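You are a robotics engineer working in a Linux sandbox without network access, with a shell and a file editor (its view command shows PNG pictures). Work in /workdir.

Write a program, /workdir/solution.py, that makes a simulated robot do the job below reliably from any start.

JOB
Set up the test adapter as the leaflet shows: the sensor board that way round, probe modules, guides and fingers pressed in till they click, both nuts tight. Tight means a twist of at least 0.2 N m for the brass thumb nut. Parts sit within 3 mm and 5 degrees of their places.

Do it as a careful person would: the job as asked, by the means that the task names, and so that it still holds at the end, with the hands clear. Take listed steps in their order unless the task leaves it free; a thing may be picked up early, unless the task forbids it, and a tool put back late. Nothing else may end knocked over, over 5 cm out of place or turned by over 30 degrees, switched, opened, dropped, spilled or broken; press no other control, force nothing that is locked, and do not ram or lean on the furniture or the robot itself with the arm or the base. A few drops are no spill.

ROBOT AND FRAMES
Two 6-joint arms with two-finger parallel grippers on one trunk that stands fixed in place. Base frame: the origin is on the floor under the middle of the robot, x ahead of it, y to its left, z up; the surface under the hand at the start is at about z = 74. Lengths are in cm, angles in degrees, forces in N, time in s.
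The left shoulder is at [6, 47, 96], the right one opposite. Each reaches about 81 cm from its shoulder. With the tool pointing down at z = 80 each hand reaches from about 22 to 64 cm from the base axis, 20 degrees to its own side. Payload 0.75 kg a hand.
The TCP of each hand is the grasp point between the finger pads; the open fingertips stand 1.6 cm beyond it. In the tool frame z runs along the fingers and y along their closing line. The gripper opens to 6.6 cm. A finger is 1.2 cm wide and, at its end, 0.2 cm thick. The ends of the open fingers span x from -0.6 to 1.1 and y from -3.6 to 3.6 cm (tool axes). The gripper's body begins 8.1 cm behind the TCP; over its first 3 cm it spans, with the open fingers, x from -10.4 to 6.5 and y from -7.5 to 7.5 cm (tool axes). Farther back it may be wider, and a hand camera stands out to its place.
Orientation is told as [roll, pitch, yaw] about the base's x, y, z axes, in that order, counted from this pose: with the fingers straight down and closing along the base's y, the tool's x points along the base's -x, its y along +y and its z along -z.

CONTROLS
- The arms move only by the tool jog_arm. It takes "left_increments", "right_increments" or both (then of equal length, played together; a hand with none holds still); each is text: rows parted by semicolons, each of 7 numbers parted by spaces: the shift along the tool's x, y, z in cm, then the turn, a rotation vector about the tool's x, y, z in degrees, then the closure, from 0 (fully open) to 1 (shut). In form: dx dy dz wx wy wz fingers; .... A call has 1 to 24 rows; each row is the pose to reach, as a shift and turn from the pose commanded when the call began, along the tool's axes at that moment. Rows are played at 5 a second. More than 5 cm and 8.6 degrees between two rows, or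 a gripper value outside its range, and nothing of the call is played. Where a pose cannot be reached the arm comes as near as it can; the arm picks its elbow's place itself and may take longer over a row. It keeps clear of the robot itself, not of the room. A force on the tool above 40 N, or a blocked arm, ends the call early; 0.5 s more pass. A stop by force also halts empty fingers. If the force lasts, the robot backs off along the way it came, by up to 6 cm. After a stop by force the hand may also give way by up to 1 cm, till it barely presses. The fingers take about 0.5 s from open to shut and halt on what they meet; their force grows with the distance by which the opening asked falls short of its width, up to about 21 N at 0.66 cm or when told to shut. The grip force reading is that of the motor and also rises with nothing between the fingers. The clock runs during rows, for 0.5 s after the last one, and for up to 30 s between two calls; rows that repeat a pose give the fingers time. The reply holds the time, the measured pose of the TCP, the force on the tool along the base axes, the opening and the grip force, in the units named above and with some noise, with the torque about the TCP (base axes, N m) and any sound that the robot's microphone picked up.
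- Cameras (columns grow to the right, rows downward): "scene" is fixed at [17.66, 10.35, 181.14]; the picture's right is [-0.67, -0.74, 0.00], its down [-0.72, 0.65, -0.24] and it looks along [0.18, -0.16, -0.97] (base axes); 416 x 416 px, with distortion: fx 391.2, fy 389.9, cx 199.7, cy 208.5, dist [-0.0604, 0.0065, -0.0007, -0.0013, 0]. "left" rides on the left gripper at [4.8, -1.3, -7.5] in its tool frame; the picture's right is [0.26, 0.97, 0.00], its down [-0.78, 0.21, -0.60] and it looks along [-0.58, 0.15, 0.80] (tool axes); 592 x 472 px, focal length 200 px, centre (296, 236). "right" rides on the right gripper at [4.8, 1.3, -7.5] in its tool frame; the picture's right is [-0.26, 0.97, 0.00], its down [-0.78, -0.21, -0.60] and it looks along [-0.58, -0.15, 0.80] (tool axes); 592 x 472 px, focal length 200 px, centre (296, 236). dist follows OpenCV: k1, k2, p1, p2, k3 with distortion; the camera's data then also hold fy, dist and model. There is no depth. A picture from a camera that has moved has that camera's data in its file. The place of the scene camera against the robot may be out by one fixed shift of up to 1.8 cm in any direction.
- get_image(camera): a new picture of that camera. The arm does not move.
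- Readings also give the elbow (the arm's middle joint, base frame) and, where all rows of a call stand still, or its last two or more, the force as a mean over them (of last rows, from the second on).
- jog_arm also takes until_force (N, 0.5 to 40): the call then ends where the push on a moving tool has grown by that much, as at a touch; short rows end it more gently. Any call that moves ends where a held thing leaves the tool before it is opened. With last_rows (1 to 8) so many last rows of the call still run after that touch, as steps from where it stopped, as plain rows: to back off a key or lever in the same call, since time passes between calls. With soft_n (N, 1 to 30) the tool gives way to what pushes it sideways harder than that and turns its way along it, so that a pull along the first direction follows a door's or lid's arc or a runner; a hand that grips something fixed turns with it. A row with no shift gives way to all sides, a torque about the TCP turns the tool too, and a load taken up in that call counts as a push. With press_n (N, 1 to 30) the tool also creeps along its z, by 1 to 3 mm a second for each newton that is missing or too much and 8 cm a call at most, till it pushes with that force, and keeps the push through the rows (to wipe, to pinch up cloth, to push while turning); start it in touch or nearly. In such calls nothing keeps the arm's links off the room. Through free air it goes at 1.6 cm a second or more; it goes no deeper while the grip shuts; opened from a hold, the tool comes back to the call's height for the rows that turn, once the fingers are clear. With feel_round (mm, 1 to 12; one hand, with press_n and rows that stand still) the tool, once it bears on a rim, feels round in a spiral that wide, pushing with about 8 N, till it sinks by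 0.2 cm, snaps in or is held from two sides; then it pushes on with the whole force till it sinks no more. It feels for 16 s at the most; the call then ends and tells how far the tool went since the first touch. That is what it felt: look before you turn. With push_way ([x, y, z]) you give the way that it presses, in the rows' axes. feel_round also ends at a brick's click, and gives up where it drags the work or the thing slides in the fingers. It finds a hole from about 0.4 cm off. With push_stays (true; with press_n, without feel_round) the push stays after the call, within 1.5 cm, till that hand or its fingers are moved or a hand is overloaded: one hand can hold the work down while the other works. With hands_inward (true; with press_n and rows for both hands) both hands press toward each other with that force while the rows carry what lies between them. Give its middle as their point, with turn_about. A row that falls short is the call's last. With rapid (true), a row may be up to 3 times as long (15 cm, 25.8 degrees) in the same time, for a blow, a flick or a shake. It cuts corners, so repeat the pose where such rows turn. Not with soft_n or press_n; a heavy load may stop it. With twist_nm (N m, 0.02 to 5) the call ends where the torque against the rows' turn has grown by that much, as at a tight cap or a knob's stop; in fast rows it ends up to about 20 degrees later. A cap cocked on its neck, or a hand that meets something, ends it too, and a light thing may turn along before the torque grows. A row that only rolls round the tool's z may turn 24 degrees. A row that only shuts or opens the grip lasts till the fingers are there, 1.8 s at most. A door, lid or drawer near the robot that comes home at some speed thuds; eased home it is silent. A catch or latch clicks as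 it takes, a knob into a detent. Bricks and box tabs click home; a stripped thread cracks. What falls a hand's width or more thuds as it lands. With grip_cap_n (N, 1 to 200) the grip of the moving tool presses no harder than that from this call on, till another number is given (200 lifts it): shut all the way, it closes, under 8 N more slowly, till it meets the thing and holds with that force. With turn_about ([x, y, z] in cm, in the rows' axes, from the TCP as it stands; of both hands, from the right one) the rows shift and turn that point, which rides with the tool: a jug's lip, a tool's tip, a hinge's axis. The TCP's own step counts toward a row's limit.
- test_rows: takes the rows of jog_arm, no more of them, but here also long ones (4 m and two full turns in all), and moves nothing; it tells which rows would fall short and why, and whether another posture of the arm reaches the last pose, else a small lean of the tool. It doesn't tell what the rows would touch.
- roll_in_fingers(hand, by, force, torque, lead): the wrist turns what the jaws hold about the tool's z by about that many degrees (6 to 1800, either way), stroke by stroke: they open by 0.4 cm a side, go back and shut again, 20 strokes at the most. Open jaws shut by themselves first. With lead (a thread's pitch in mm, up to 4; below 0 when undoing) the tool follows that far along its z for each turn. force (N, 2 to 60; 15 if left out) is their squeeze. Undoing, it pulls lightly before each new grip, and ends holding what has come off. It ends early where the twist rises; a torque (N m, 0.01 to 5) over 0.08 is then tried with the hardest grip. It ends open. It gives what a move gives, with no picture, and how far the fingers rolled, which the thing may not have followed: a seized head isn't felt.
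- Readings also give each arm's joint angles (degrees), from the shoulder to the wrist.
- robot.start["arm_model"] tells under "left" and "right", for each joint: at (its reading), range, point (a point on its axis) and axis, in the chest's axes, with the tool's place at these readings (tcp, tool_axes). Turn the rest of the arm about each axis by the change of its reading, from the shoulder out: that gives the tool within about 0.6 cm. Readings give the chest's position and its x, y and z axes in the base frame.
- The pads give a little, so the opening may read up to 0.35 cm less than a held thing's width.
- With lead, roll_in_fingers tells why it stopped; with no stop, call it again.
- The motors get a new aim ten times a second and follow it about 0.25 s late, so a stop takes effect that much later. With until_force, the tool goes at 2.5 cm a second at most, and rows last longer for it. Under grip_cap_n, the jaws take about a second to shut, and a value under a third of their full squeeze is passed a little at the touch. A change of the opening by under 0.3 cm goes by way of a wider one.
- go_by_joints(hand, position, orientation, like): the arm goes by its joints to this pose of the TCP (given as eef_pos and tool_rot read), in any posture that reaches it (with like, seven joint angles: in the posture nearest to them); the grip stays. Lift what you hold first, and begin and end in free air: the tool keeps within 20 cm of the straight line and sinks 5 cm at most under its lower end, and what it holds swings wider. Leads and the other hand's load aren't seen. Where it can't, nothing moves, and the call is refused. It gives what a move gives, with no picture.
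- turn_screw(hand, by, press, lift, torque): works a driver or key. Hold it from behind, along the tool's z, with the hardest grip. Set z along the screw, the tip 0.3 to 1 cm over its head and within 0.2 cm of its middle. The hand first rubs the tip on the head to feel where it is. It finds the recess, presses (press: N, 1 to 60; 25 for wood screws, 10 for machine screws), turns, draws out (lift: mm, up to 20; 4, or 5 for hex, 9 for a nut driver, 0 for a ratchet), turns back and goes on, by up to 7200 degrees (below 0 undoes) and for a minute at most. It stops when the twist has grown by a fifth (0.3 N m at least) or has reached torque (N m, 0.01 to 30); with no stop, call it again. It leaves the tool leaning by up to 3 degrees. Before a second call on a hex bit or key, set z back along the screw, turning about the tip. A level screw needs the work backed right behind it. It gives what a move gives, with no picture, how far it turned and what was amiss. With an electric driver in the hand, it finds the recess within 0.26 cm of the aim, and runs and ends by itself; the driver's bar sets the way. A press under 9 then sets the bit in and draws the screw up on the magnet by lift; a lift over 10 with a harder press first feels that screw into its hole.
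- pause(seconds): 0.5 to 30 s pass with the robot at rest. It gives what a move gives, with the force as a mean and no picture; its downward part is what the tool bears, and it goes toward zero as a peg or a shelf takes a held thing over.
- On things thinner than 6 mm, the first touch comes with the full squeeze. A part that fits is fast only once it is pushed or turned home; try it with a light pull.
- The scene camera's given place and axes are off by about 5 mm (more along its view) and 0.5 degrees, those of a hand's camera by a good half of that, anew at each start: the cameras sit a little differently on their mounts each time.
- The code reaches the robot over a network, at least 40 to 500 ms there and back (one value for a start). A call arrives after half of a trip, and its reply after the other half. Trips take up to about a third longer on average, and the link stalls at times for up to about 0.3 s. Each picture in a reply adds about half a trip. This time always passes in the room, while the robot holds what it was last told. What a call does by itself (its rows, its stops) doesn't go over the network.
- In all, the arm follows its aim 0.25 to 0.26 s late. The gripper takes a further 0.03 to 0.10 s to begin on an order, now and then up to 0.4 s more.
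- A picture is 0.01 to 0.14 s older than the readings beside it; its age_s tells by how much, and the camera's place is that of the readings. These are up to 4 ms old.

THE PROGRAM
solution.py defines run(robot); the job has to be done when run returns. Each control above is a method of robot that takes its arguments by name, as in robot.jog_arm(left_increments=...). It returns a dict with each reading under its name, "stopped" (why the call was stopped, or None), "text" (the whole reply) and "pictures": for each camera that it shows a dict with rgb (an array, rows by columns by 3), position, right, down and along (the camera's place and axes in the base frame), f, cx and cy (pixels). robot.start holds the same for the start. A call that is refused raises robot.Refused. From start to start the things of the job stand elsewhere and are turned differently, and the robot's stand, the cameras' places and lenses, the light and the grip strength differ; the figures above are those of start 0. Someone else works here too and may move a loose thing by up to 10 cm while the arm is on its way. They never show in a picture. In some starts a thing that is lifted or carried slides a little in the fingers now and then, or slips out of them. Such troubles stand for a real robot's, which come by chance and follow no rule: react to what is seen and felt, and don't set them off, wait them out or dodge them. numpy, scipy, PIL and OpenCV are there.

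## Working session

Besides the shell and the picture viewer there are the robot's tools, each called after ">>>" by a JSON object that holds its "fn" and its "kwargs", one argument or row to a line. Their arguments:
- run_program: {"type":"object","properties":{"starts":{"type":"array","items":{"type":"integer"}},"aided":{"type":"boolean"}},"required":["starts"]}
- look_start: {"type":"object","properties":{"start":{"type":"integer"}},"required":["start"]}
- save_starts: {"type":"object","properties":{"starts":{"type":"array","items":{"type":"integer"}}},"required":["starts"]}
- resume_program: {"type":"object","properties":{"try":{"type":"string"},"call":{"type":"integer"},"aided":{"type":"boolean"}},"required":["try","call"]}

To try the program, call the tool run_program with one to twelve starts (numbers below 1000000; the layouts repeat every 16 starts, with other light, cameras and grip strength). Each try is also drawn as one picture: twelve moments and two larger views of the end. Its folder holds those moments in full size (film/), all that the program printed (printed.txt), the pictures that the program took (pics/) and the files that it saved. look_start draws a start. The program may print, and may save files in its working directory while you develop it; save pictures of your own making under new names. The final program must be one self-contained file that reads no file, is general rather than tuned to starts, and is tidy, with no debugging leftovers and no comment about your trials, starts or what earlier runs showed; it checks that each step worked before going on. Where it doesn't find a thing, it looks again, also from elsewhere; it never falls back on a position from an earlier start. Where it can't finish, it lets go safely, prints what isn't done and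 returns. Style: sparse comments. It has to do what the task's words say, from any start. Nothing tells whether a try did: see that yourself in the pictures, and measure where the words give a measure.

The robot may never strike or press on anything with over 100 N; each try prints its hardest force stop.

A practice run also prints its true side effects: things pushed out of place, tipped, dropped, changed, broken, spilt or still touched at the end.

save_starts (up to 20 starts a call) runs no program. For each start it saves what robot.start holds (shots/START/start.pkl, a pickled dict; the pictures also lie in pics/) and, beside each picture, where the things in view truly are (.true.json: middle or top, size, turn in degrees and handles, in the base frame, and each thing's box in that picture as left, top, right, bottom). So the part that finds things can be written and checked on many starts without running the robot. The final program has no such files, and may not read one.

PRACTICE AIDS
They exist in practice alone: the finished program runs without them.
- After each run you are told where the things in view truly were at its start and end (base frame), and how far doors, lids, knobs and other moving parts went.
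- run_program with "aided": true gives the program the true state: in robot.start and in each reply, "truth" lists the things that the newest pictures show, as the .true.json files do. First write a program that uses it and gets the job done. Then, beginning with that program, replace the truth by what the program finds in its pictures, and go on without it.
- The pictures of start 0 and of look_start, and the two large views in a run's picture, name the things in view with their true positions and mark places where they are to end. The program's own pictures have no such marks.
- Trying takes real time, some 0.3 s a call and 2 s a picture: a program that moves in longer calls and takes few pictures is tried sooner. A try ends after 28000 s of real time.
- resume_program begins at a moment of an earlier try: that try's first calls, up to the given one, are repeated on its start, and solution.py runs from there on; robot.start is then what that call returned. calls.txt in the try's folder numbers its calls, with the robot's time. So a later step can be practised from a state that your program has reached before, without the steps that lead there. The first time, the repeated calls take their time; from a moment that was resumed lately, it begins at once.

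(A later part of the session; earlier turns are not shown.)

View /workdir/v/a.png

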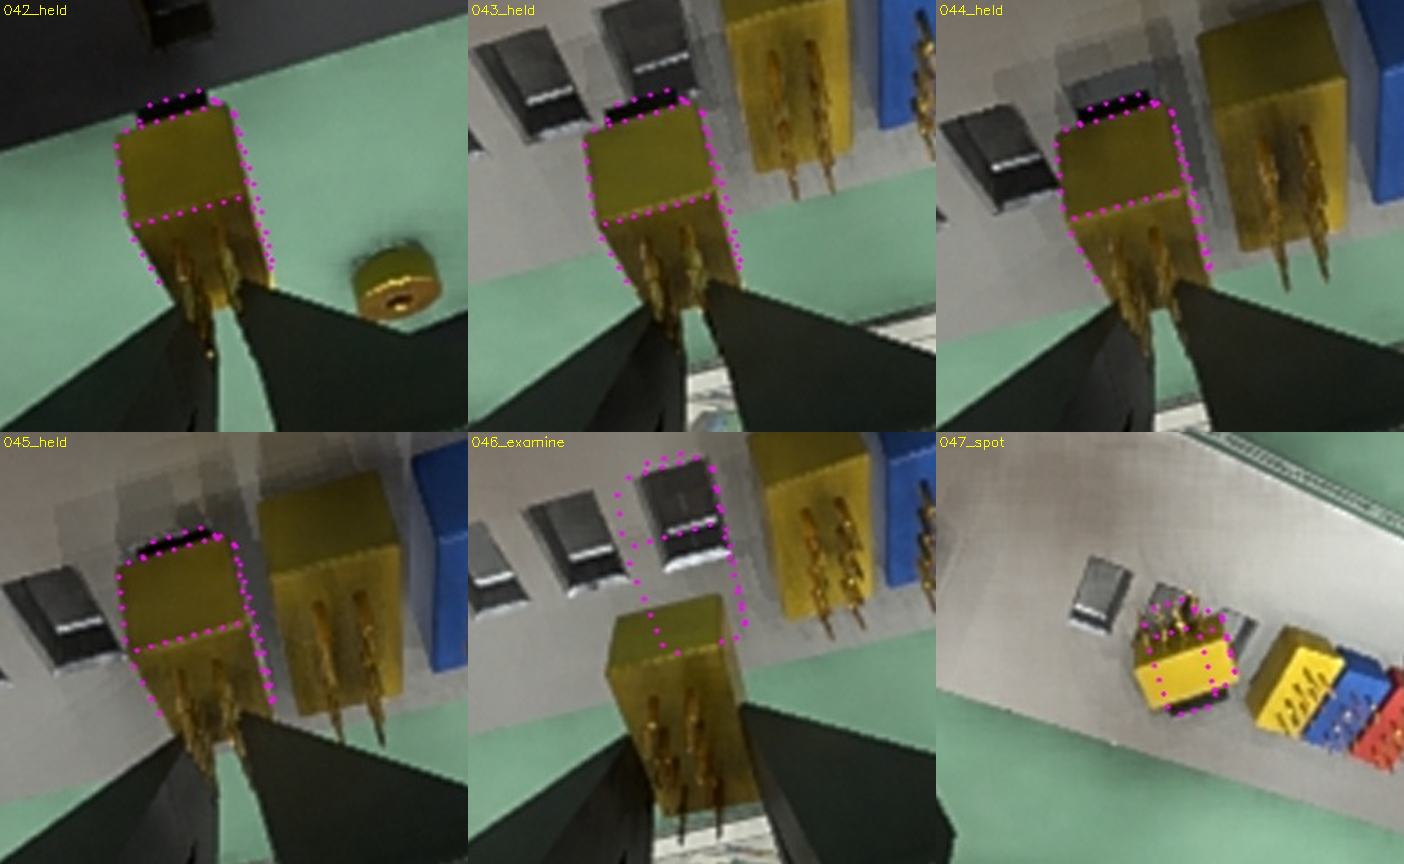

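```bash
cd /workdir && ls && wc -l src/*.py && cat exp.py && cat harness.py
```

```text
aims.py
build.py
calib.py
collect.py
crops.py
dev.py
e1.py
e2.py
e3.py
e4.py
e5.py
e6.py
ed.py
exp.py
exp_mod1.py
expbase.py
fric.pkl
harness.py
kdata.pkl
kin.py
ld.py
mod.sh
mont.py
o.sh
ortho.py
pics
probe_lib.py
refit.py
replay.py
rig0.pkl
runs
sec.sh
seen.py
shots
solution.py
solution_dev.py
src
src_035
src_038
src_old
start0
t1.py
t10.py
t11.py
t12.py
t13.py
t14.py
t15.py
t16.py
t17.py
t18.py
t19.py
t2.py
t20.py
t21.py
t22.py
t23.py
t24.py
t25.py
t26.py
t27.py
t28.py
t29.py
t3.py
t30.py
t31.py
t32.py
t33.py
t34.py
t35.py
t4.py
t5.py
t6.py
t7.py
t8.py
t9.py
v
   145 src/a_geom.py
   290 src/b_vision.py
    88 src/b_wcolour.py
   340 src/c_arm.py
    83 src/d_parts.py
   258 src/e_plan.py
   277 src/f_bench.py
   205 src/g_hands.py
   327 src/h_job.py
  2013 total
ATTEMPTS=3
def run(robot): drive(robot,upto=6)
import glob,pickle,time,builtins,sys,traceback,os
for _f in sorted(glob.glob('/workdir/src/*.py')): exec(compile(open(_f).read(),_f,'exec'))
np.set_printoptions(precision=2,suppress=True,linewidth=190)
class Spy:
    def __init__(s,robot):
        s.robot=robot; s.start=robot.start; s.Refused=robot.Refused; s.n=0; s.f=open('log.pkl','wb'); s.t=robot.start.get('t',0)
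        pickle.dump(('start',{},dict(robot.start)),s.f)
    def __getattr__(s,name):
        fn=getattr(s.robot,name)
        def call(**kw):
            try: r=fn(**kw)
            except s.Refused as e:
                pickle.dump((name,kw,{'refused':str(e)}),s.f); say('REFUSED',name,str(e)[:200]); raise
            s.n+=1; s.t=r.get('t',s.t); pickle.dump((name,kw,dict(r)),s.f); s.f.flush()
            extra=[l for l in r['text'].split('\n') if l and 'joints allow' not in l and 'stops so far' not in l and not l.startswith(('t:','left_','right_','chest','truth','{')) and name!='get_image']
            if extra or r['stopped']: say('   <<',s.n,name,r['stopped'],' | '.join(extra)[:260])
            return r
        return call
_out=None
def say(*a):
    global _out
    if _out is None: _out=open('out.txt','w')
    print(*a,file=_out); _out.flush()
_k=[0]
def snap(tag,view,items=(),others=()):
    loc=sys._getframe(1).f_locals
    if tag in('sight','held','examine','nut'):
        th=loc['hold'].thing if tag=='held' else loc.get('main') or loc.get('thing') or loc['nut']
        with open('obs.log','ab') as f: pickle.dump((loc['self'].robot.n,tag,th.kind.name,view.pose.copy(),items[0][1].copy(),np.packbits(view.free),loc['self'].active.pose),f)
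    im=cv2.resize(view.rgb[:,:,::-1],None,fx=2,fy=2,interpolation=cv2.INTER_CUBIC)
    for k,(shape,T) in enumerate(items):
        if not (shape.lines or shape.rings): continue
        p,t,w=visible_edges(view,shape,T,others,pitch=4)
        for u in (view.project(apply(T,p))+0.5)*2-0.5:
            cv2.circle(im,(int(round(u[0]*16)),int(round(u[1]*16))),12,[(255,0,255),(0,255,255),(0,0,255),(255,255,0)][k%4],-1,cv2.LINE_AA,4)
    os.makedirs('s',exist_ok=True); cv2.imwrite('s/%03d_%s.jpg'%(_k[0],tag),im); _k[0]+=1
    return '#%d'%(_k[0]-1)
def grasp(tip,heading,tilt,spin=0):
    R=leaning(heading,tilt,spin); return frame(np.array(tip,float)-R@TIP,R)
class _P(pickle.Pickler):
    def persistent_id(s,o): return 'robot' if isinstance(o,Spy) else None
class _U(pickle.Unpickler):
    def persistent_load(s,p): return s.robot
    def find_class(s,m,n): return globals()[n] if n in globals() and isinstance(globals()[n],type) and not m.startswith('numpy') else super().find_class(m,n)
import types
_mod=types.ModuleType('devsol'); sys.modules['devsol']=_mod
def save(robot,tag,state):
    for k,v in list(globals().items()):
        if isinstance(v,type) and v.__module__ in ('builtins',globals().get('__name__'),'devsol') and k==v.__name__ and k not in dir(builtins): v.__module__='devsol'; setattr(_mod,k,v)
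    with open('ck_%s.pkl'%tag,'wb') as f: _P(f).dump(state)
    say('CHECKPOINT',tag,'call',robot.n,'t',robot.t)
def load(robot,run,tag):
    u=_U(open('/workdir/runs/%s/ck_%s.pkl'%(run,tag),'rb')); u.robot=robot; return u.load()
def dbg(*a):
    a=[x for x in a if x is not None and x is not False]
    if a: say(*a)
def drive(robot,upto=99,resume=None,skip=()):
    """dev run: survey + seats, with a checkpoint after each"""
    robot=Spy(robot); t0=time.time()
    try:
        if resume:
            job,seats=load(robot,*resume); fresh=sum(leaflet_steps(),[])
            for s,f in zip(seats,fresh): s.__dict__.update({k:v for k,v in f.__dict__.items() if k not in('thing','filled')})
            job.__dict__.setdefault('misses',[])
            for a in job.arms: a.take(robot.start if 'left_width' in robot.start else robot.pause(seconds=.5))
        else:
            job,seats=Job(robot),sum(leaflet_steps(),[]); job.survey(); save(robot,'survey',(job,seats))
        for k,seat in enumerate(seats[:upto]):
            if k in skip or seat.thing and seat.thing.done: continue
            job.install(seat); save(robot,'s%d'%k,(job,seats)); say('cpu %.0f wall %.0f'%(time.process_time(),time.time()-t0))
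    except Halt as e: say('STOPPED',e); print('STOPPED',e)
    job.withdraw(); say('END calls',robot.n)
def _pid(s,o):
    if isinstance(o,Spy): return 'robot'
    if isinstance(o,Kind): return 'K'+o.name
    if isinstance(o,Rest):
        for k in _kinds().values():
            if o in k.rests: return 'R%d%s'%(k.rests.index(o),k.name)
def _kinds(): return {k.name:k for k in globals().values() if isinstance(k,Kind)}
_P.persistent_id=_pid
_U.persistent_load=lambda s,p: s.robot if p=='robot' else _kinds()[p[1:]] if p[0]=='K' else _kinds()[p[2:]].rests[int(p[1])]
View.__getstate__=lambda s:{k:v for k,v in s.__dict__.items() if k not in('field','tones','shades','light')}
```

```bash
cd /workdir && cat src/c_arm.py
```

```text
# ------------------------------------------------------------------ the hand

OPEN = 6.6
TIP = np.array([0.25, 0.0, 1.68])
BLADE = np.array([(-0.23, 0.05, 1.7), (0.75, 0.05, 1.7), (-0.23, 0.25, 1.7), (0.75, 0.25, 1.7), (2.15, 0.45, -4.0),
                  (2.15, 2.67, -4.0), (-2.65, 0.7, -5.1), (-2.4, 0.75, -5.7), (-2.0, 2.7, -5.5)])
KNUCKLE = np.array([(x, d, z) for x, z in ((2.15, -4.0), (2.5, -4.7), (2.58, -5.4), (2.3, -5.8), (0, -5.9))
                    for d in (0.55, 2.75)])
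SLIDE = np.array([(x, d, z) for x in (-1.9, 1.95) for d in (0.78, 2.75) for z in (-5.8, -7.4)])


def on_finger(points, width, sign):
    return (np.asarray(points, float) + [0, width / 2, 0]) * [1, sign, 1]


def finger_edges(width):
    shape = Shape()
    for sign in (-1, 1):
        shape.line(*on_finger([(0.71, 0.57, 1.72), (1.48, 1.97, -1.78)], width, sign))
        shape.line(*on_finger([(-0.23, 0.09, 1.72), (-2.41, 0.68, -4.28)], width, sign))
        shape.line(*on_finger([(0.71, 0.05, 1.72), (-0.23, 0.05, 1.72)], width, sign), 2.0)
    return shape


class Halt(Exception):
    """A step did not work out."""


# ------------------------------------------------------------------- the arm

STIFFNESS = np.radians([77.0, 260.0, 220.0, 48.0, 80.0, 12.0])
LIMITS = np.array([[-170, 170], [-100, 68.8], [22, 160], [-168, 168], [-100, 121], [-168, 168]])


def pose_read(reply, side):
    turn = Rotation.from_euler('xyz', reply[side + '_tool_rot'], degrees=True).as_matrix()
    return frame(reply[side + '_eef_pos'], turn @ DOWN)


def gap(A, B):
    """Shift and turn from A to B along the base's axes."""
    return np.r_[B[:3, 3] - A[:3, 3], unrot(B[:3, :3] @ A[:3, :3].T)]


class Arm:
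    """One arm. Poses are true ones: the readings with the joints' offsets added.

    Friction leaves each joint a dead band round its aim; lean tells at which end of it the joint rests.
    """

    def __init__(self, robot, side, heard):
        self.robot, self.side, self.heard = robot, side, heard
        self.nominal = inv(pose_read(robot.start, side)) @ View(robot.start['pictures'][side]).pose
        self.errors = np.zeros(12)
        self.take(robot.start)
        self.aim, self.lean, self.lost = self.q.copy(), np.zeros(6), True
        self.trim, self.closure, self.slope = np.zeros((2, 6)), 0.0, UP

    def take(self, reply):
        self.fuse(np.delete(reply[self.side + '_joint angles'], 2).astype(float), pose_read(reply, self.side))
        self.width = float(reply[self.side + '_width'])
        self.heard += re.findall('snap|pop', str(reply.get('heard')))
        self.reply = reply

    def fuse(self, q, T):
        weight = 1 / np.r_[[0.015] * 3, [0.05] * 3]
        A = np.vstack([jacobian(self.side, q) * weight[:, None], np.eye(6) / 0.08])
        self.q = q + np.linalg.lstsq(A, np.r_[gap(forward(self.side, q), T) * weight, np.zeros(6)], rcond=None)[0]

    @property
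    def pose(self):
        return forward(self.side, self.q + self.errors[:6])

    def camera(self, errors=None):
        errors = self.errors if errors is None else errors
        return forward(self.side, self.q + errors[:6]) @ nudge(self.nominal, errors[6:])

    def joints(self, T, near=None):
        return joints_for(self.side, T, None if near is None else near + self.errors[:6]) - self.errors[:6]

    def view_of(self, picture):
        view = View(picture)
        self.fuse(self.q, view.pose @ inv(self.nominal))
        view.pose = nudge(self.nominal, self.errors[6:])
        mask = np.zeros_like(view.free)
        for part in (BLADE, KNUCKLE, SLIDE):
            for sign in (-1, 1):
                outline = np.clip(view.project(on_finger(part, self.width, sign)), -5000, 5000)
                cv2.fillConvexPoly(mask, cv2.convexHull(np.rint(outline).astype(np.int32)), 1)
        view.free[cv2.dilate(mask, np.ones((7, 7), np.uint8)) > 0] = 0
        view.pose = self.camera()
        return view

    def look(self):
        return self.view_of(self.robot.get_image(camera=self.side)['pictures'][self.side])

    def band(self, q):
        """Middle and half width of each joint's dead band, which follow the arm's weight."""
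        J = jacobian(self.side, q)
        elbow = 30.6 * np.sin(np.radians(q[1] + 11.2))
        wrist = norm(wrist_of(self.side, forward(self.side, q))[:2])
        sag = 0.12 + 0.02 * elbow + 0.0112 * wrist + 0.25 * max(-J[2, 4], 0)
        middle = np.array([0, -sag, -0.42, 1.1 * J[2, 3], 0.4 * J[2, 4], 0])
        return middle, np.array([0.13, 0.1 + 0.68 * sag, 0.4, 0.15, 0.19, 0.14])

    def send(self, aims, closures=None, **options):
        start = forward(self.side, self.aim)
        closures = [self.closure] * len(aims) if closures is None else closures
        rows = ';'.join(' '.join('%.4f' % v for v in np.r_[between(start, forward(self.side, q)), c])
                        for q, c in zip(aims, closures))
        reply = self.robot.jog_arm(**{self.side + '_increments': rows}, **options)
        self.aim, self.closure = np.array(aims[-1]), closures[-1]
        self.take(reply)
        if reply['stopped'] or 'out of reach' in reply['text']:
            self.aim, self.lean, self.lost = self.q + self.band(self.q)[0], np.zeros(6), True
            return False
        return True

    def play(self, aims, **options):
        """Sends the aims in as many rows and calls as the limits ask for."""
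        rows, last = [], self.aim
        for q in aims:
            step = gap(forward(self.side, last), forward(self.side, q))
            n = int(max(norm(step[:3]) / 4.5, norm(step[3:]) / 7.8, np.abs(q - last).max() / 12)) + 1
            rows += [last + (q - last) * k / n for k in range(1, n + 1)]
            last = q
        calls = -(-len(rows) // 24)
        return all(self.send(part, **options) for part in np.array_split(np.array(rows), calls))

    def regain(self):
        """Makes the commanded pose known again; the hand must be in free air."""
        aim = self.q + self.band(self.q)[0]
        aim[2] = max(aim[2], LIMITS[2, 0] + 4)
        T = forward(self.side, aim)
        turn = Rotation.from_matrix(T[:3, :3] @ DOWN).as_euler('xyz', degrees=True)
        try:
            self.take(self.robot.go_by_joints(hand=self.side, position=T[:3, 3].tolist(), orientation=turn.tolist(),
                                              like=np.insert(aim, 2, 0).tolist()))
        except self.robot.Refused:
            return
        self.aim, self.lean, self.lost = aim, np.zeros(6), False

    def offset(self, q, lean):
        """How far the aim must lie from q for the joints to come to rest there from that side."""
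        middle, half = self.band(q)
        return middle + 0.95 * half * lean + (self.trim[0] * (1 - lean) + self.trim[1] * (1 + lean)) / 2

    def follow(self, path, width=None):
        """Moves along joint angles, taking up each joint's dead band."""
        if self.lost:
            self.regain()
        aims, last, path = [], self.q, np.array(path)
        if width is not None:
            self.closure, aims = float(np.clip(1 - width / OPEN, 0, 1)), [self.aim] * 2
        for k, q in enumerate(path):
            ahead = path[min(k + 1, len(path) - 1):] - last
            first = ahead[(np.abs(ahead) > 0.06).argmax(0), np.arange(6)]
            lean = np.where(np.abs(first) > 0.06, np.sign(first), self.lean)
            if k == 0 and (lean != self.lean)[:3].any():
                aims.append(last + 0.9 * self.offset(last, lean) + 0.1 * self.offset(last, self.lean))
            aims.append(q + self.offset(q, lean))
            self.lean, last = lean, q
        if not self.play(aims):
            raise Halt('the %s arm was stopped on its way' % self.side)

    def outward(self, T):
        return unit(np.r_[T[:2, 3] - sided(self.side, frame(SHOULDER))[:2, 3], 0])

    def slope_at(self, T):
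        """A way up from T, per cm of height, along which the elbow keeps turning to one side."""
        out, q = self.outward(T), self.joints(T, self.q)
        up, near = ((self.joints(shifted(T, 0.3 * way), q) - q)[2] / 0.3 for way in (UP, -out))
        lean = max(0.0, 0.055 + (up + 0.2) / max(near, 0.5))
        if lean > 0.22 or q[2] < 33:
            lean = np.clip(-0.055 + (up - 0.2) / max(near, 0.5), -0.22, 0)
        return UP + lean * out

    def rise(self, T, height):
        """Goes to a place over T from which every joint comes down to it from one definite side."""
        low = self.joints(T, self.q)
        step = self.joints(shifted(T, height * self.slope), low) - low
        goal = low + np.where(np.abs(step) < 0.3, np.where(step < -0.15, -0.3, 0.3), step)
        self.follow([self.q + (goal - self.q) * t for t in (0.35, 0.7, 0.9, 1.0)])

    def land(self, T):
        """Comes down the slope to T in free air; what each joint then lacks teaches the trim."""
        height, start = max(self.pose[2, 3] - T[2, 3], 0.1), self.q
        heights = np.linspace(height, 0, int(height / 0.25) + 2)
        line = np.array([self.joints(shifted(T, h * self.slope), start) for h in heights])
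        aside = np.clip((heights / height - 0.4) / 0.6, 0, 1)[:, None] * (start - line[0])
        self.follow(np.clip(line + aside, np.minimum(start, line[-1]), np.maximum(start, line[-1]))[1:])
        for j in np.flatnonzero(np.abs(line[-1] - start) > 0.12):
            side = int(self.lean[j] > 0)
            self.trim[side, j] = np.clip(self.trim[side, j] + 0.4 * np.clip(line[-1, j] - self.q[j], -0.35, 0.35), -0.6, 0.6)

    def hover(self, T, point, height, tolerance):
        """Lands over T, anew till that point of the tool lies on the slope down to it; returns how high it then is."""
        self.slope = self.slope_at(shifted(T, (height / 2 + 0.5) * UP))
        for k in range(4):
            self.rise(shifted(T, height * self.slope), 1.6)
            self.land(shifted(T, height * self.slope))
            off = apply(self.pose, point) - apply(T, point)
            dbg('   hover', off - off[2] * self.slope * [1, 1, 0], 'slant %.2f' % (self.slope @ self.outward(T)), self.reply[self.side + '_ft_force'][2])
            if norm(off - off[2] * self.slope) < tolerance + 0.02 * k:
                break
        return off[2]

    def slide(self, depth):
        """Goes on down the slope after a landing, with the joints' friction as it is."""
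        step = self.joints(shifted(self.pose, -depth * self.slope), self.q) - self.q
        self.ramp(self.aim + step, int(abs(depth) / 0.25) + 1)

    def line_to(self, T, start=None, pace=2.5):
        """Joint angles along a straight line, easing in and out."""
        q = self.q if start is None else start
        A = forward(self.side, q + self.errors[:6])
        goal, step = self.joints(T, q), gap(A, T)
        return self.course(q, goal, [A[:3, 3], T[:3, 3]], pace) if norm(step[3:]) > 12 else self.straight(q, A, step, pace)

    def straight(self, q, A, step, pace):
        n, path = int(max(norm(step[:3]) / pace, norm(step[3:]) / 4) * 1.4) + 2, []
        for t in np.sin(np.arange(1, n + 1) / n * np.pi / 2):
            q = self.joints(frame(A[:3, 3] + t * step[:3], rot(t * step[3:]) @ A[:3, :3]), q)
            q[2] = max(q[2], LIMITS[2, 0] - 2)
            path.append(q)
        return path

    def course(self, q0, q1, places, pace=3.5, turning=(0.0, 1.0)):
        """Joint angles that lead the TCP through the places while the wrist's joints turn evenly."""
        places = np.array(places)
        lengths = np.r_[0, np.cumsum(np.linalg.norm(np.diff(places, axis=0), axis=1) + 1e-6)]
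        turn = np.abs(q1 - q0).max() / (turning[1] - turning[0])
        n = int(max(lengths[-1] / pace, turn / 7) * 1.25) + 3
        offsets, path, q = self.errors[:6], [], q0 + self.errors[:6]
        for s in np.arange(1, n) / n:
            t = s - 0.1 * np.sin(2 * np.pi * s)
            place = np.array([np.interp(t * lengths[-1], lengths, places[:, i]) for i in range(3)])
            q = np.r_[q[:3], (q0 + offsets + np.interp(t, turning, (0, 1)) * (q1 - q0))[3:]]
            for _ in range(12):
                wrist = wrist_of(self.side, frame(place, forward(self.side, q)[:3, :3]))
                wrist[:2] *= min(1.0, np.sqrt(max(60.15 ** 2 - wrist[2] ** 2, 1)) / norm(wrist[:2]))
                q[:3] += 0.7 * (arm_joints(wrist) - q[:3])
            path.append(q - offsets)
        return path + [q1]

    def move(self, T, pace=2.5):
        self.follow(self.line_to(T, pace=pace))

    def way(self, T, height):
        """Joint angles that lead up to that height, across and down to T."""
        here, there = self.pose[:3, 3], T[:3, 3]
        top = [np.r_[p[:2], max(height, p[2])] for p in (here, there)]
        lengths = np.array([top[0][2] - here[2], norm(top[1] - top[0]), top[1][2] - there[2]]) + 0.5
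        turning = np.cumsum(lengths)[:2] / lengths.sum() + np.array([-0.3, 0.3]) * lengths[[0, 2]] / lengths.sum()
        return self.course(self.q, self.joints(T), [here, *top, there], turning=turning)

    def fingers(self, width, rows=3):
        closure = float(np.clip(1 - width / OPEN, 0, 1))
        self.send([self.aim] * rows, [closure] * rows)

    def ramp(self, aim, rows=3):
        if not self.play([self.aim + (aim - self.aim) * k / rows for k in range(1, rows + 1)]):
            raise Halt('the %s arm was stopped while it pushed' % self.side)

    def push(self, q, down, outward, at):
        """Aims beyond the joint angles q so that the hand, held there, bears on a point with that force.

        Only the shoulder gives; friction keeps the other joints from wandering.
        """
        J, force = jacobian(self.side, q + self.errors[:6]), outward * self.outward(self.pose) - down * UP
        moment = np.cross(at - self.pose[:3, 3], force)
        load = (np.degrees(J[:3].T @ force) + J[3:].T @ moment) / 100 / STIFFNESS
        self.lean = np.eye(6)[1]
        self.ramp(q + self.offset(q, self.lean) + load, 2)


class Rig:
    """Learns the joints' offsets, the cameras' mounts and the base plate's place from pictures of the plate."""

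    def __init__(self, arms, base):
        self.arms = arms
        own = np.r_[0.5, 0.5, 0.5, 3.5, 3.5, 3.5, 0.3, 0.3, 0.35, 0.25, 0.25, 0.25]
        self.state = np.r_[np.zeros(24), base[:3, 3], yaw_of(base)]
        self.cov = np.diag(np.r_[own, own, 1.2, 1.2, 0.03, 2.5] ** 2)

    def base(self, state=None):
        state = self.state if state is None else state
        return frame(state[24:27], rz(state[27]))

    def own(self, arm, state):
        k = 12 * self.arms.index(arm)
        return state[k:k + 12]

    def linear(self, seen):
        now = seen(self.state)
        return now, np.array([between(now, seen(self.state + 0.01 * e)) for e in np.eye(28)]).T / 0.01

    def update(self, seen, measured, noise):
        start = self.state
        for _ in range(2):
            now, H = self.linear(seen)
            gain = self.cov @ H.T @ np.linalg.inv(H @ self.cov @ H.T + noise)
            self.state = start + gain @ (between(now, measured) + H @ (self.state - start))
        self.cov = self.cov - gain @ H @ self.cov
        for arm in self.arms:
            arm.errors = self.own(arm, self.state).copy()

    def doubt(self, arm, T):
        """Covariance of a thing's pose as this arm's camera would tell it."""
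        H = self.linear(lambda state: inv(arm.camera(self.own(arm, state))) @ T)[1]
        return H @ self.cov @ H.T

    def learn_mount(self, arm, picture):
        view = View(picture)
        view.pose, T = np.eye(4), inv(arm.nominal)
        weak = carried(spread([0.4] * 3, [0.3] * 3), T)
        fit = locate(view, finger_edges(arm.width), T, weak)
        if fit.share > 0.75:
            self.update(lambda state: inv(nudge(arm.nominal, self.own(arm, state)[6:])), fit.pose,
                        np.linalg.inv(fit.info) + np.diag(np.square([0.02, 0.02, 0.02, 0.1, 0.1, 0.1])))
        return fit.share > 0.75

    def learn_base(self, arm, view, shape, others=()):
        """Fits the base plate in this view; returns its pose there, or None."""
        def seen(state):
            return inv(arm.camera(self.own(arm, state))) @ self.base(state)

        flex = carried(spread([0.07] * 3, [0.12] * 3), inv(arm.pose) @ self.base())
        H = self.linear(seen)[1]
        cov = H @ self.cov @ H.T + np.linalg.inv(flex)
        search = locate if np.sqrt(np.diag(cov)[:3].max()) > 0.2 else lambda *a: refine(*a[:3], *a[2:], (4, 3, 2, 2))
        fit = search(view, shape, self.base(), np.linalg.inv(2 * cov), others)
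        if fit.share < 0.45 or fit.count < 25:
            return None
        measured = inv(view.pose) @ fit.pose
        self.update(seen, measured, 2 * np.linalg.inv(fit.info) + np.linalg.inv(flex))
        view.pose = arm.camera()
        return view.pose @ measured
```

```bash
cd /workdir && cat src/g_hands.py
```

```text
# ------------------------------------------------------- picking and carrying

class Hold:
    """A planned or made grip on a thing; pose is the thing's in the tool's frame, and goal where it is to go.

    With a rest, the goal is a place on the table on the way; without, it is the seat in the base plate's frame.
    """

    def __init__(self, arm, thing, grip, source, goal, rest=None):
        self.arm, self.thing, self.grip, self.source, self.goal, self.rest = arm, thing, grip, source, goal, rest
        self.pose, self.anchor, self.failed = inv(grip.pose), None, False

    @property
    def place(self):
        return self.arm.pose @ self.pose

    def tool(self, T):
        return T @ inv(self.pose)


class Hands(Bench):
    """Chooses grips, picks things up and puts them down."""

    def stances(self, thing, pose, grips, spare, rise):
        """For each arm and grip that suit the thing at that pose: the cost, the tool's pose and no rest."""
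        room = Room(self.placed(thing) + [(thing.kind.shape, pose)])
        found = {(arm, grip): stance(arm, thing.kind, pose, grip, room, spare, rise) for arm in self.arms for grip in grips}
        return {key: (cost + key[1].cost, T, None) for key, (cost, T) in found.items() if T is not None}

    def cheapest(self, thing, pose, ends, bound=np.inf):
        """Of the grips that suit the end of a move, the best for the thing at that pose too: its cost and the move."""
        room, best = Room(self.placed(thing) + [(thing.kind.shape, pose)]), (bound, None)
        for (arm, grip), (cost, there, rest) in sorted(ends.items(), key=lambda item: item[1][0]):
            if cost < best[0]:
                more, here = stance(arm, thing.kind, pose, grip, room, 1.2, 4, best[0] - cost)
                if here is not None:
                    best = cost + more, Hold(arm, thing, grip, here, there @ inv(grip.level.pose), rest)
        return best if best[1] else (np.inf, None)

    def free_places(self, thing, rest):
        """Poses on the bare mat, well clear of the other things."""
        room, poses = Room(self.placed(thing)), []
        outline = apply(rest.pose, skin(thing.kind.shape)[::7]) * [1, 1, 0]
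        outline = np.vstack([outline + step for step in corners((-1.5, 1.5), (-1.5, 1.5), (0,))])
        for place in corners(np.arange(29, 52, 4.4), np.arange(-30, 31, 5), (TABLE,)):
            for yaw in range(0, max(rest.span, 1), 30):
                level = frame(place, rz(yaw))
                if apply(level, outline)[:, 0].min() > 23 and tint(self.scene, 'mat', apply(level, outline)[None])[0] > 0.9 \
                        and room.distance(thing.kind.shape, level @ rest.pose) > 3.5:
                    poses.append(level @ rest.pose)
        return poses

    def relay(self, thing, onward, bounds):
        """Ends of moves on the table, for the arms and grips in bounds, from which the onward moves can be made.

        onward holds the ends of these for each way to lie; an end has to cost less than its bound.
        """
        ends, bounds, base = {}, dict(bounds), self.rig.base()
        for rest in [rest for rest in onward if rest.steady and onward[rest] and bounds]:
            for pose in self.free_places(thing, rest):
                more = 0.02 * (norm(gap(pose, thing.pose)[:2]) + norm(gap(pose, base)[:2]))
                more += self.cheapest(thing, pose, onward[rest], max(bounds.values()) - more)[0]
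                room = Room(self.placed(thing) + [(thing.kind.shape, pose)])
                for (arm, grip), bound in bounds.items():
                    if more + grip.cost < bound:
                        cost, T = stance(arm, thing.kind, pose, grip.level, room, 1.2, 4, bound - more - grip.cost)
                        if T is not None:
                            ends[arm, grip] = more + grip.cost + cost, T, rest
                            bounds[arm, grip] = ends[arm, grip][0] - 0.1
            if ends:
                break
        return ends

    def plan(self, thing, seat):
        """The next move of a thing: to its seat, or else to a place on the table from which it can go on."""
        base, rests = self.rig.base(), thing.kind.rests
        goal = base @ shifted(seat.pose, seat.release * UP)

        def at_seat(rest):
            return self.stances(thing, goal, [grip for grip in rest.grips if not grip.cant], 0.3, seat.entry + 2 - seat.release)

        cost, hold = self.cheapest(thing, thing.pose, at_seat(thing.rest))
        dbg('plan', thing.kind.name, 'direct %.2f' % cost, hold and (hold.arm.side, hold.grip.heading, hold.grip.tilt))
        if hold:
            hold.goal = shifted(inv(base) @ hold.goal, -seat.release * UP)
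        if cost < 4.3:
            return hold
        bound, onward = np.clip(cost - 2.5, 4.3, 25), {rest: at_seat(rest) for rest in rests}
        starts = {key: bound - start[0] + key[1].cost
                  for key, start in self.stances(thing, thing.pose, thing.rest.grips, 1.2, 4).items()}
        hold = self.cheapest(thing, thing.pose, self.relay(thing, onward, starts))[1] or hold
        for rest in [rest for rest in [thing.rest] + rests[1:2] if rest.steady and starts]:
            if hold is None:
                ends = self.relay(thing, onward, {(arm, grip): 16 for arm in self.arms for grip in rest.grips})
                hold = self.cheapest(thing, thing.pose, self.relay(thing, {rest: ends}, starts))[1]
        if hold is None:
            raise Halt('no grip leads the %s to its seat' % thing.kind.name)
        dbg(hold.rest and say('  staged', rests.index(hold.rest), hold.arm.side, hold.grip.heading, hold.grip.tilt, hold.grip.cant, hold.goal[:3, 3], '%.0f' % yaw_of(hold.goal @ inv(hold.rest.pose))))
        return hold

    def opening(self, arm, T, widths, margin):
        """The widest of these openings at which the fingers have room."""
        room, widths = Room(self.placed()), np.minimum(widths, OPEN)
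        clear = np.array([room.clearance(arm.side, T, width)[0] for width in widths])
        return widths[clear >= min(margin, clear[0] - 0.03)].max()

    def pick(self, hold, lift):
        arm, thing, grip = hold.arm, hold.thing, hold.grip
        own, T = inv(thing.pose) @ hold.source, hold.source
        width = self.opening(arm, T, grip.width + np.array([1.2, 1.7, 2.2]), 0.4)
        arm.fingers(width, 1)
        for _ in range(2):
            self.go(arm, shifted(T, 4 * UP))
            self.sight(arm, thing)
            T, before = thing.pose @ own, T
            if norm(gap(before, T)[:2]) < 0.9:
                break
        if strain(arm, T) == np.inf or min(Room(self.placed()).clearance(arm.side, T, width - 0.2)) < -0.25:
            raise Halt('the %s needs another grip' % thing.kind.name)
        arm.slide(arm.hover(T, PAD, 1.8, 0.16))
        miss = gap(T, arm.pose)
        arm.fingers(0, 4)
        dbg('grip', '%.2f of %.2f' % (arm.width, grip.width), miss[:3], gap(T, arm.pose))
        if not -0.5 < arm.width - grip.width < 0.25:
            thing.astray = arm.width < 0.5 or thing.holder is None
            self.misses.append((thing.rest, thing.pose))
            arm.fingers(width)
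            raise Halt('the grip on the %s went wrong' % thing.kind.name)
        hold.pose = shifted(inv(grip.pose), (apply(inv(arm.pose) @ T, PAD) - PAD) * [1, 0, 1])
        self.hold, thing.holder = hold, None
        arm.move(shifted(arm.pose, lift * UP), 1.5)
        self.inspect(arm.look())

    def inspect(self, view):
        """Measures how the thing sits between the pads, where it can slide and pivot."""
        hold, pad = self.hold, frame(PAD)
        if hold.arm.width < hold.grip.width - 0.9:
            raise Halt('the %s has left the fingers' % hold.thing.kind.name)
        own = hold.grip.pose @ pad
        step = between(pad, hold.pose @ own) * [1, 0, 1, 0, 1, 0]
        step[:3] = step[:3] if hold.anchor is None else hold.anchor
        prior, fits = nudge(pad, step) @ inv(own), []
        for slide, pivot in ((0.14, 1.5) if hold.anchor is None else (0.06, 4.0), (0.4, 10.0)):
            cov = np.linalg.inv(carried(spread(slide, 0.03, slide, 0.25, pivot, 0.25), inv(pad) @ prior))
            cov[4:, 4:] += np.diag([(hold.grip.cant / 2) ** 2, 4.0 * (hold.grip.heading % 90 != 0)])
            fits.append(locate(view, hold.thing.kind.shape, hold.arm.pose @ prior, np.linalg.inv(cov), self.placed()))
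        slid = fits[1].share > fits[0].share + 0.1 and fits[1].count > fits[0].count
        fit = fits[slid]
        hold.pose = inv(hold.arm.pose) @ fit.pose
        if slid or hold.anchor is None:
            hold.anchor = between(pad, hold.pose @ own)[:3] * [1, 0, 1]
        dbg('  held %.2f %.2f n %d' % (fits[0].share, fits[1].share, fit.count), between(pad, hold.pose @ own), hold.arm.width, snap('held', view, [(hold.thing.kind.shape, fit.pose)]))

    def let_go(self, pose):
        """Opens the fingers as far as there is room and draws the hand back; the thing is then at that pose."""
        hold, arm = self.hold, self.hold.arm
        arm.fingers(self.opening(arm, arm.pose, hold.grip.width + np.array([0.5, 0.8, 1.1, 1.4]), 0.15))
        hold.thing.pose, hold.thing.rest, self.hold = pose, hold.rest or hold.thing.kind.rests[0], None
        away = shifted(arm.pose, 2 * UP - 2 * arm.pose[:3, 2])
        try:
            arm.move(away, 1.5)
        except Halt:  # the robot may halt as the fingers lose touch with the thing
            arm.move(away, 1.5)

    def put_down(self):
        hold, arm = self.hold, self.hold.arm
        self.go(arm, hold.tool(shifted(hold.goal, 2.5 * UP)))
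        self.inspect(arm.look())
        T = hold.goal @ hold.grip.level.pose if hold.grip.cant else hold.tool(hold.goal)
        lowest = apply(T, np.vstack([TIP_CORNERS, apply(hold.pose, skin(hold.thing.kind.shape))]))[:, 2].min()
        T = shifted(T, (TABLE - lowest) * UP)
        arm.slide(arm.hover(T, PAD, 0.8, 0.4) + 0.12)
        dbg('put', gap(arm.pose, T), arm.reply[arm.side + '_ft_force'])
        self.let_go(shifted(hold.goal, (hold.place - hold.goal)[:3, 3] * [1, 1, 0]))

    def set_aside(self):
        """Puts the held thing on the table, as near as the grip allows."""
        hold = self.hold
        for rest in [rest for rest in hold.thing.kind.rests if rest.steady]:
            for pose in sorted(self.free_places(hold.thing, rest), key=lambda T: norm(gap(T, hold.place)[:2])):
                T = stance(hold.arm, hold.thing.kind, pose, hold.grip.level, Room(self.placed()), 1.2, 4, 6.0)[1]
                if T is not None:
                    hold.goal, hold.rest = T @ inv(hold.grip.level.pose), rest
                    self.put_down()
                    hold.thing.astray = True
                    return
        raise Halt('there is no room for the %s' % hold.thing.kind.name)

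    def recover(self):
        """Brings the hand into free air after a mishap and notes whether it still holds anything."""
        arm, hold = self.active, self.hold
        if arm is None:
            return
        arm.take(self.robot.pause(seconds=1.0))
        if hold and arm.width < hold.grip.width - 0.9:
            hold.thing.pose, hold.thing.astray, self.hold = hold.place, True, None
        if hold is None and arm.closure == 1 and arm.width > 0.4:
            arm.fingers(arm.width + 1)
        on_stud = self.hold and norm(hold.place[:2, 3] - self.rig.base()[:2, 3]) < 11
        rise = self.rig.base()[2, 3] + STUD_TOP + hold.thing.kind.foot + 1.2 - hold.place[2, 3] if on_stud else 0
        arm.move(shifted(arm.pose, np.clip(max(rise, 83 - arm.pose[2, 3]), 1.5, 11) * UP), 1.2)
        if self.hold:
            self.inspect(arm.look())
```

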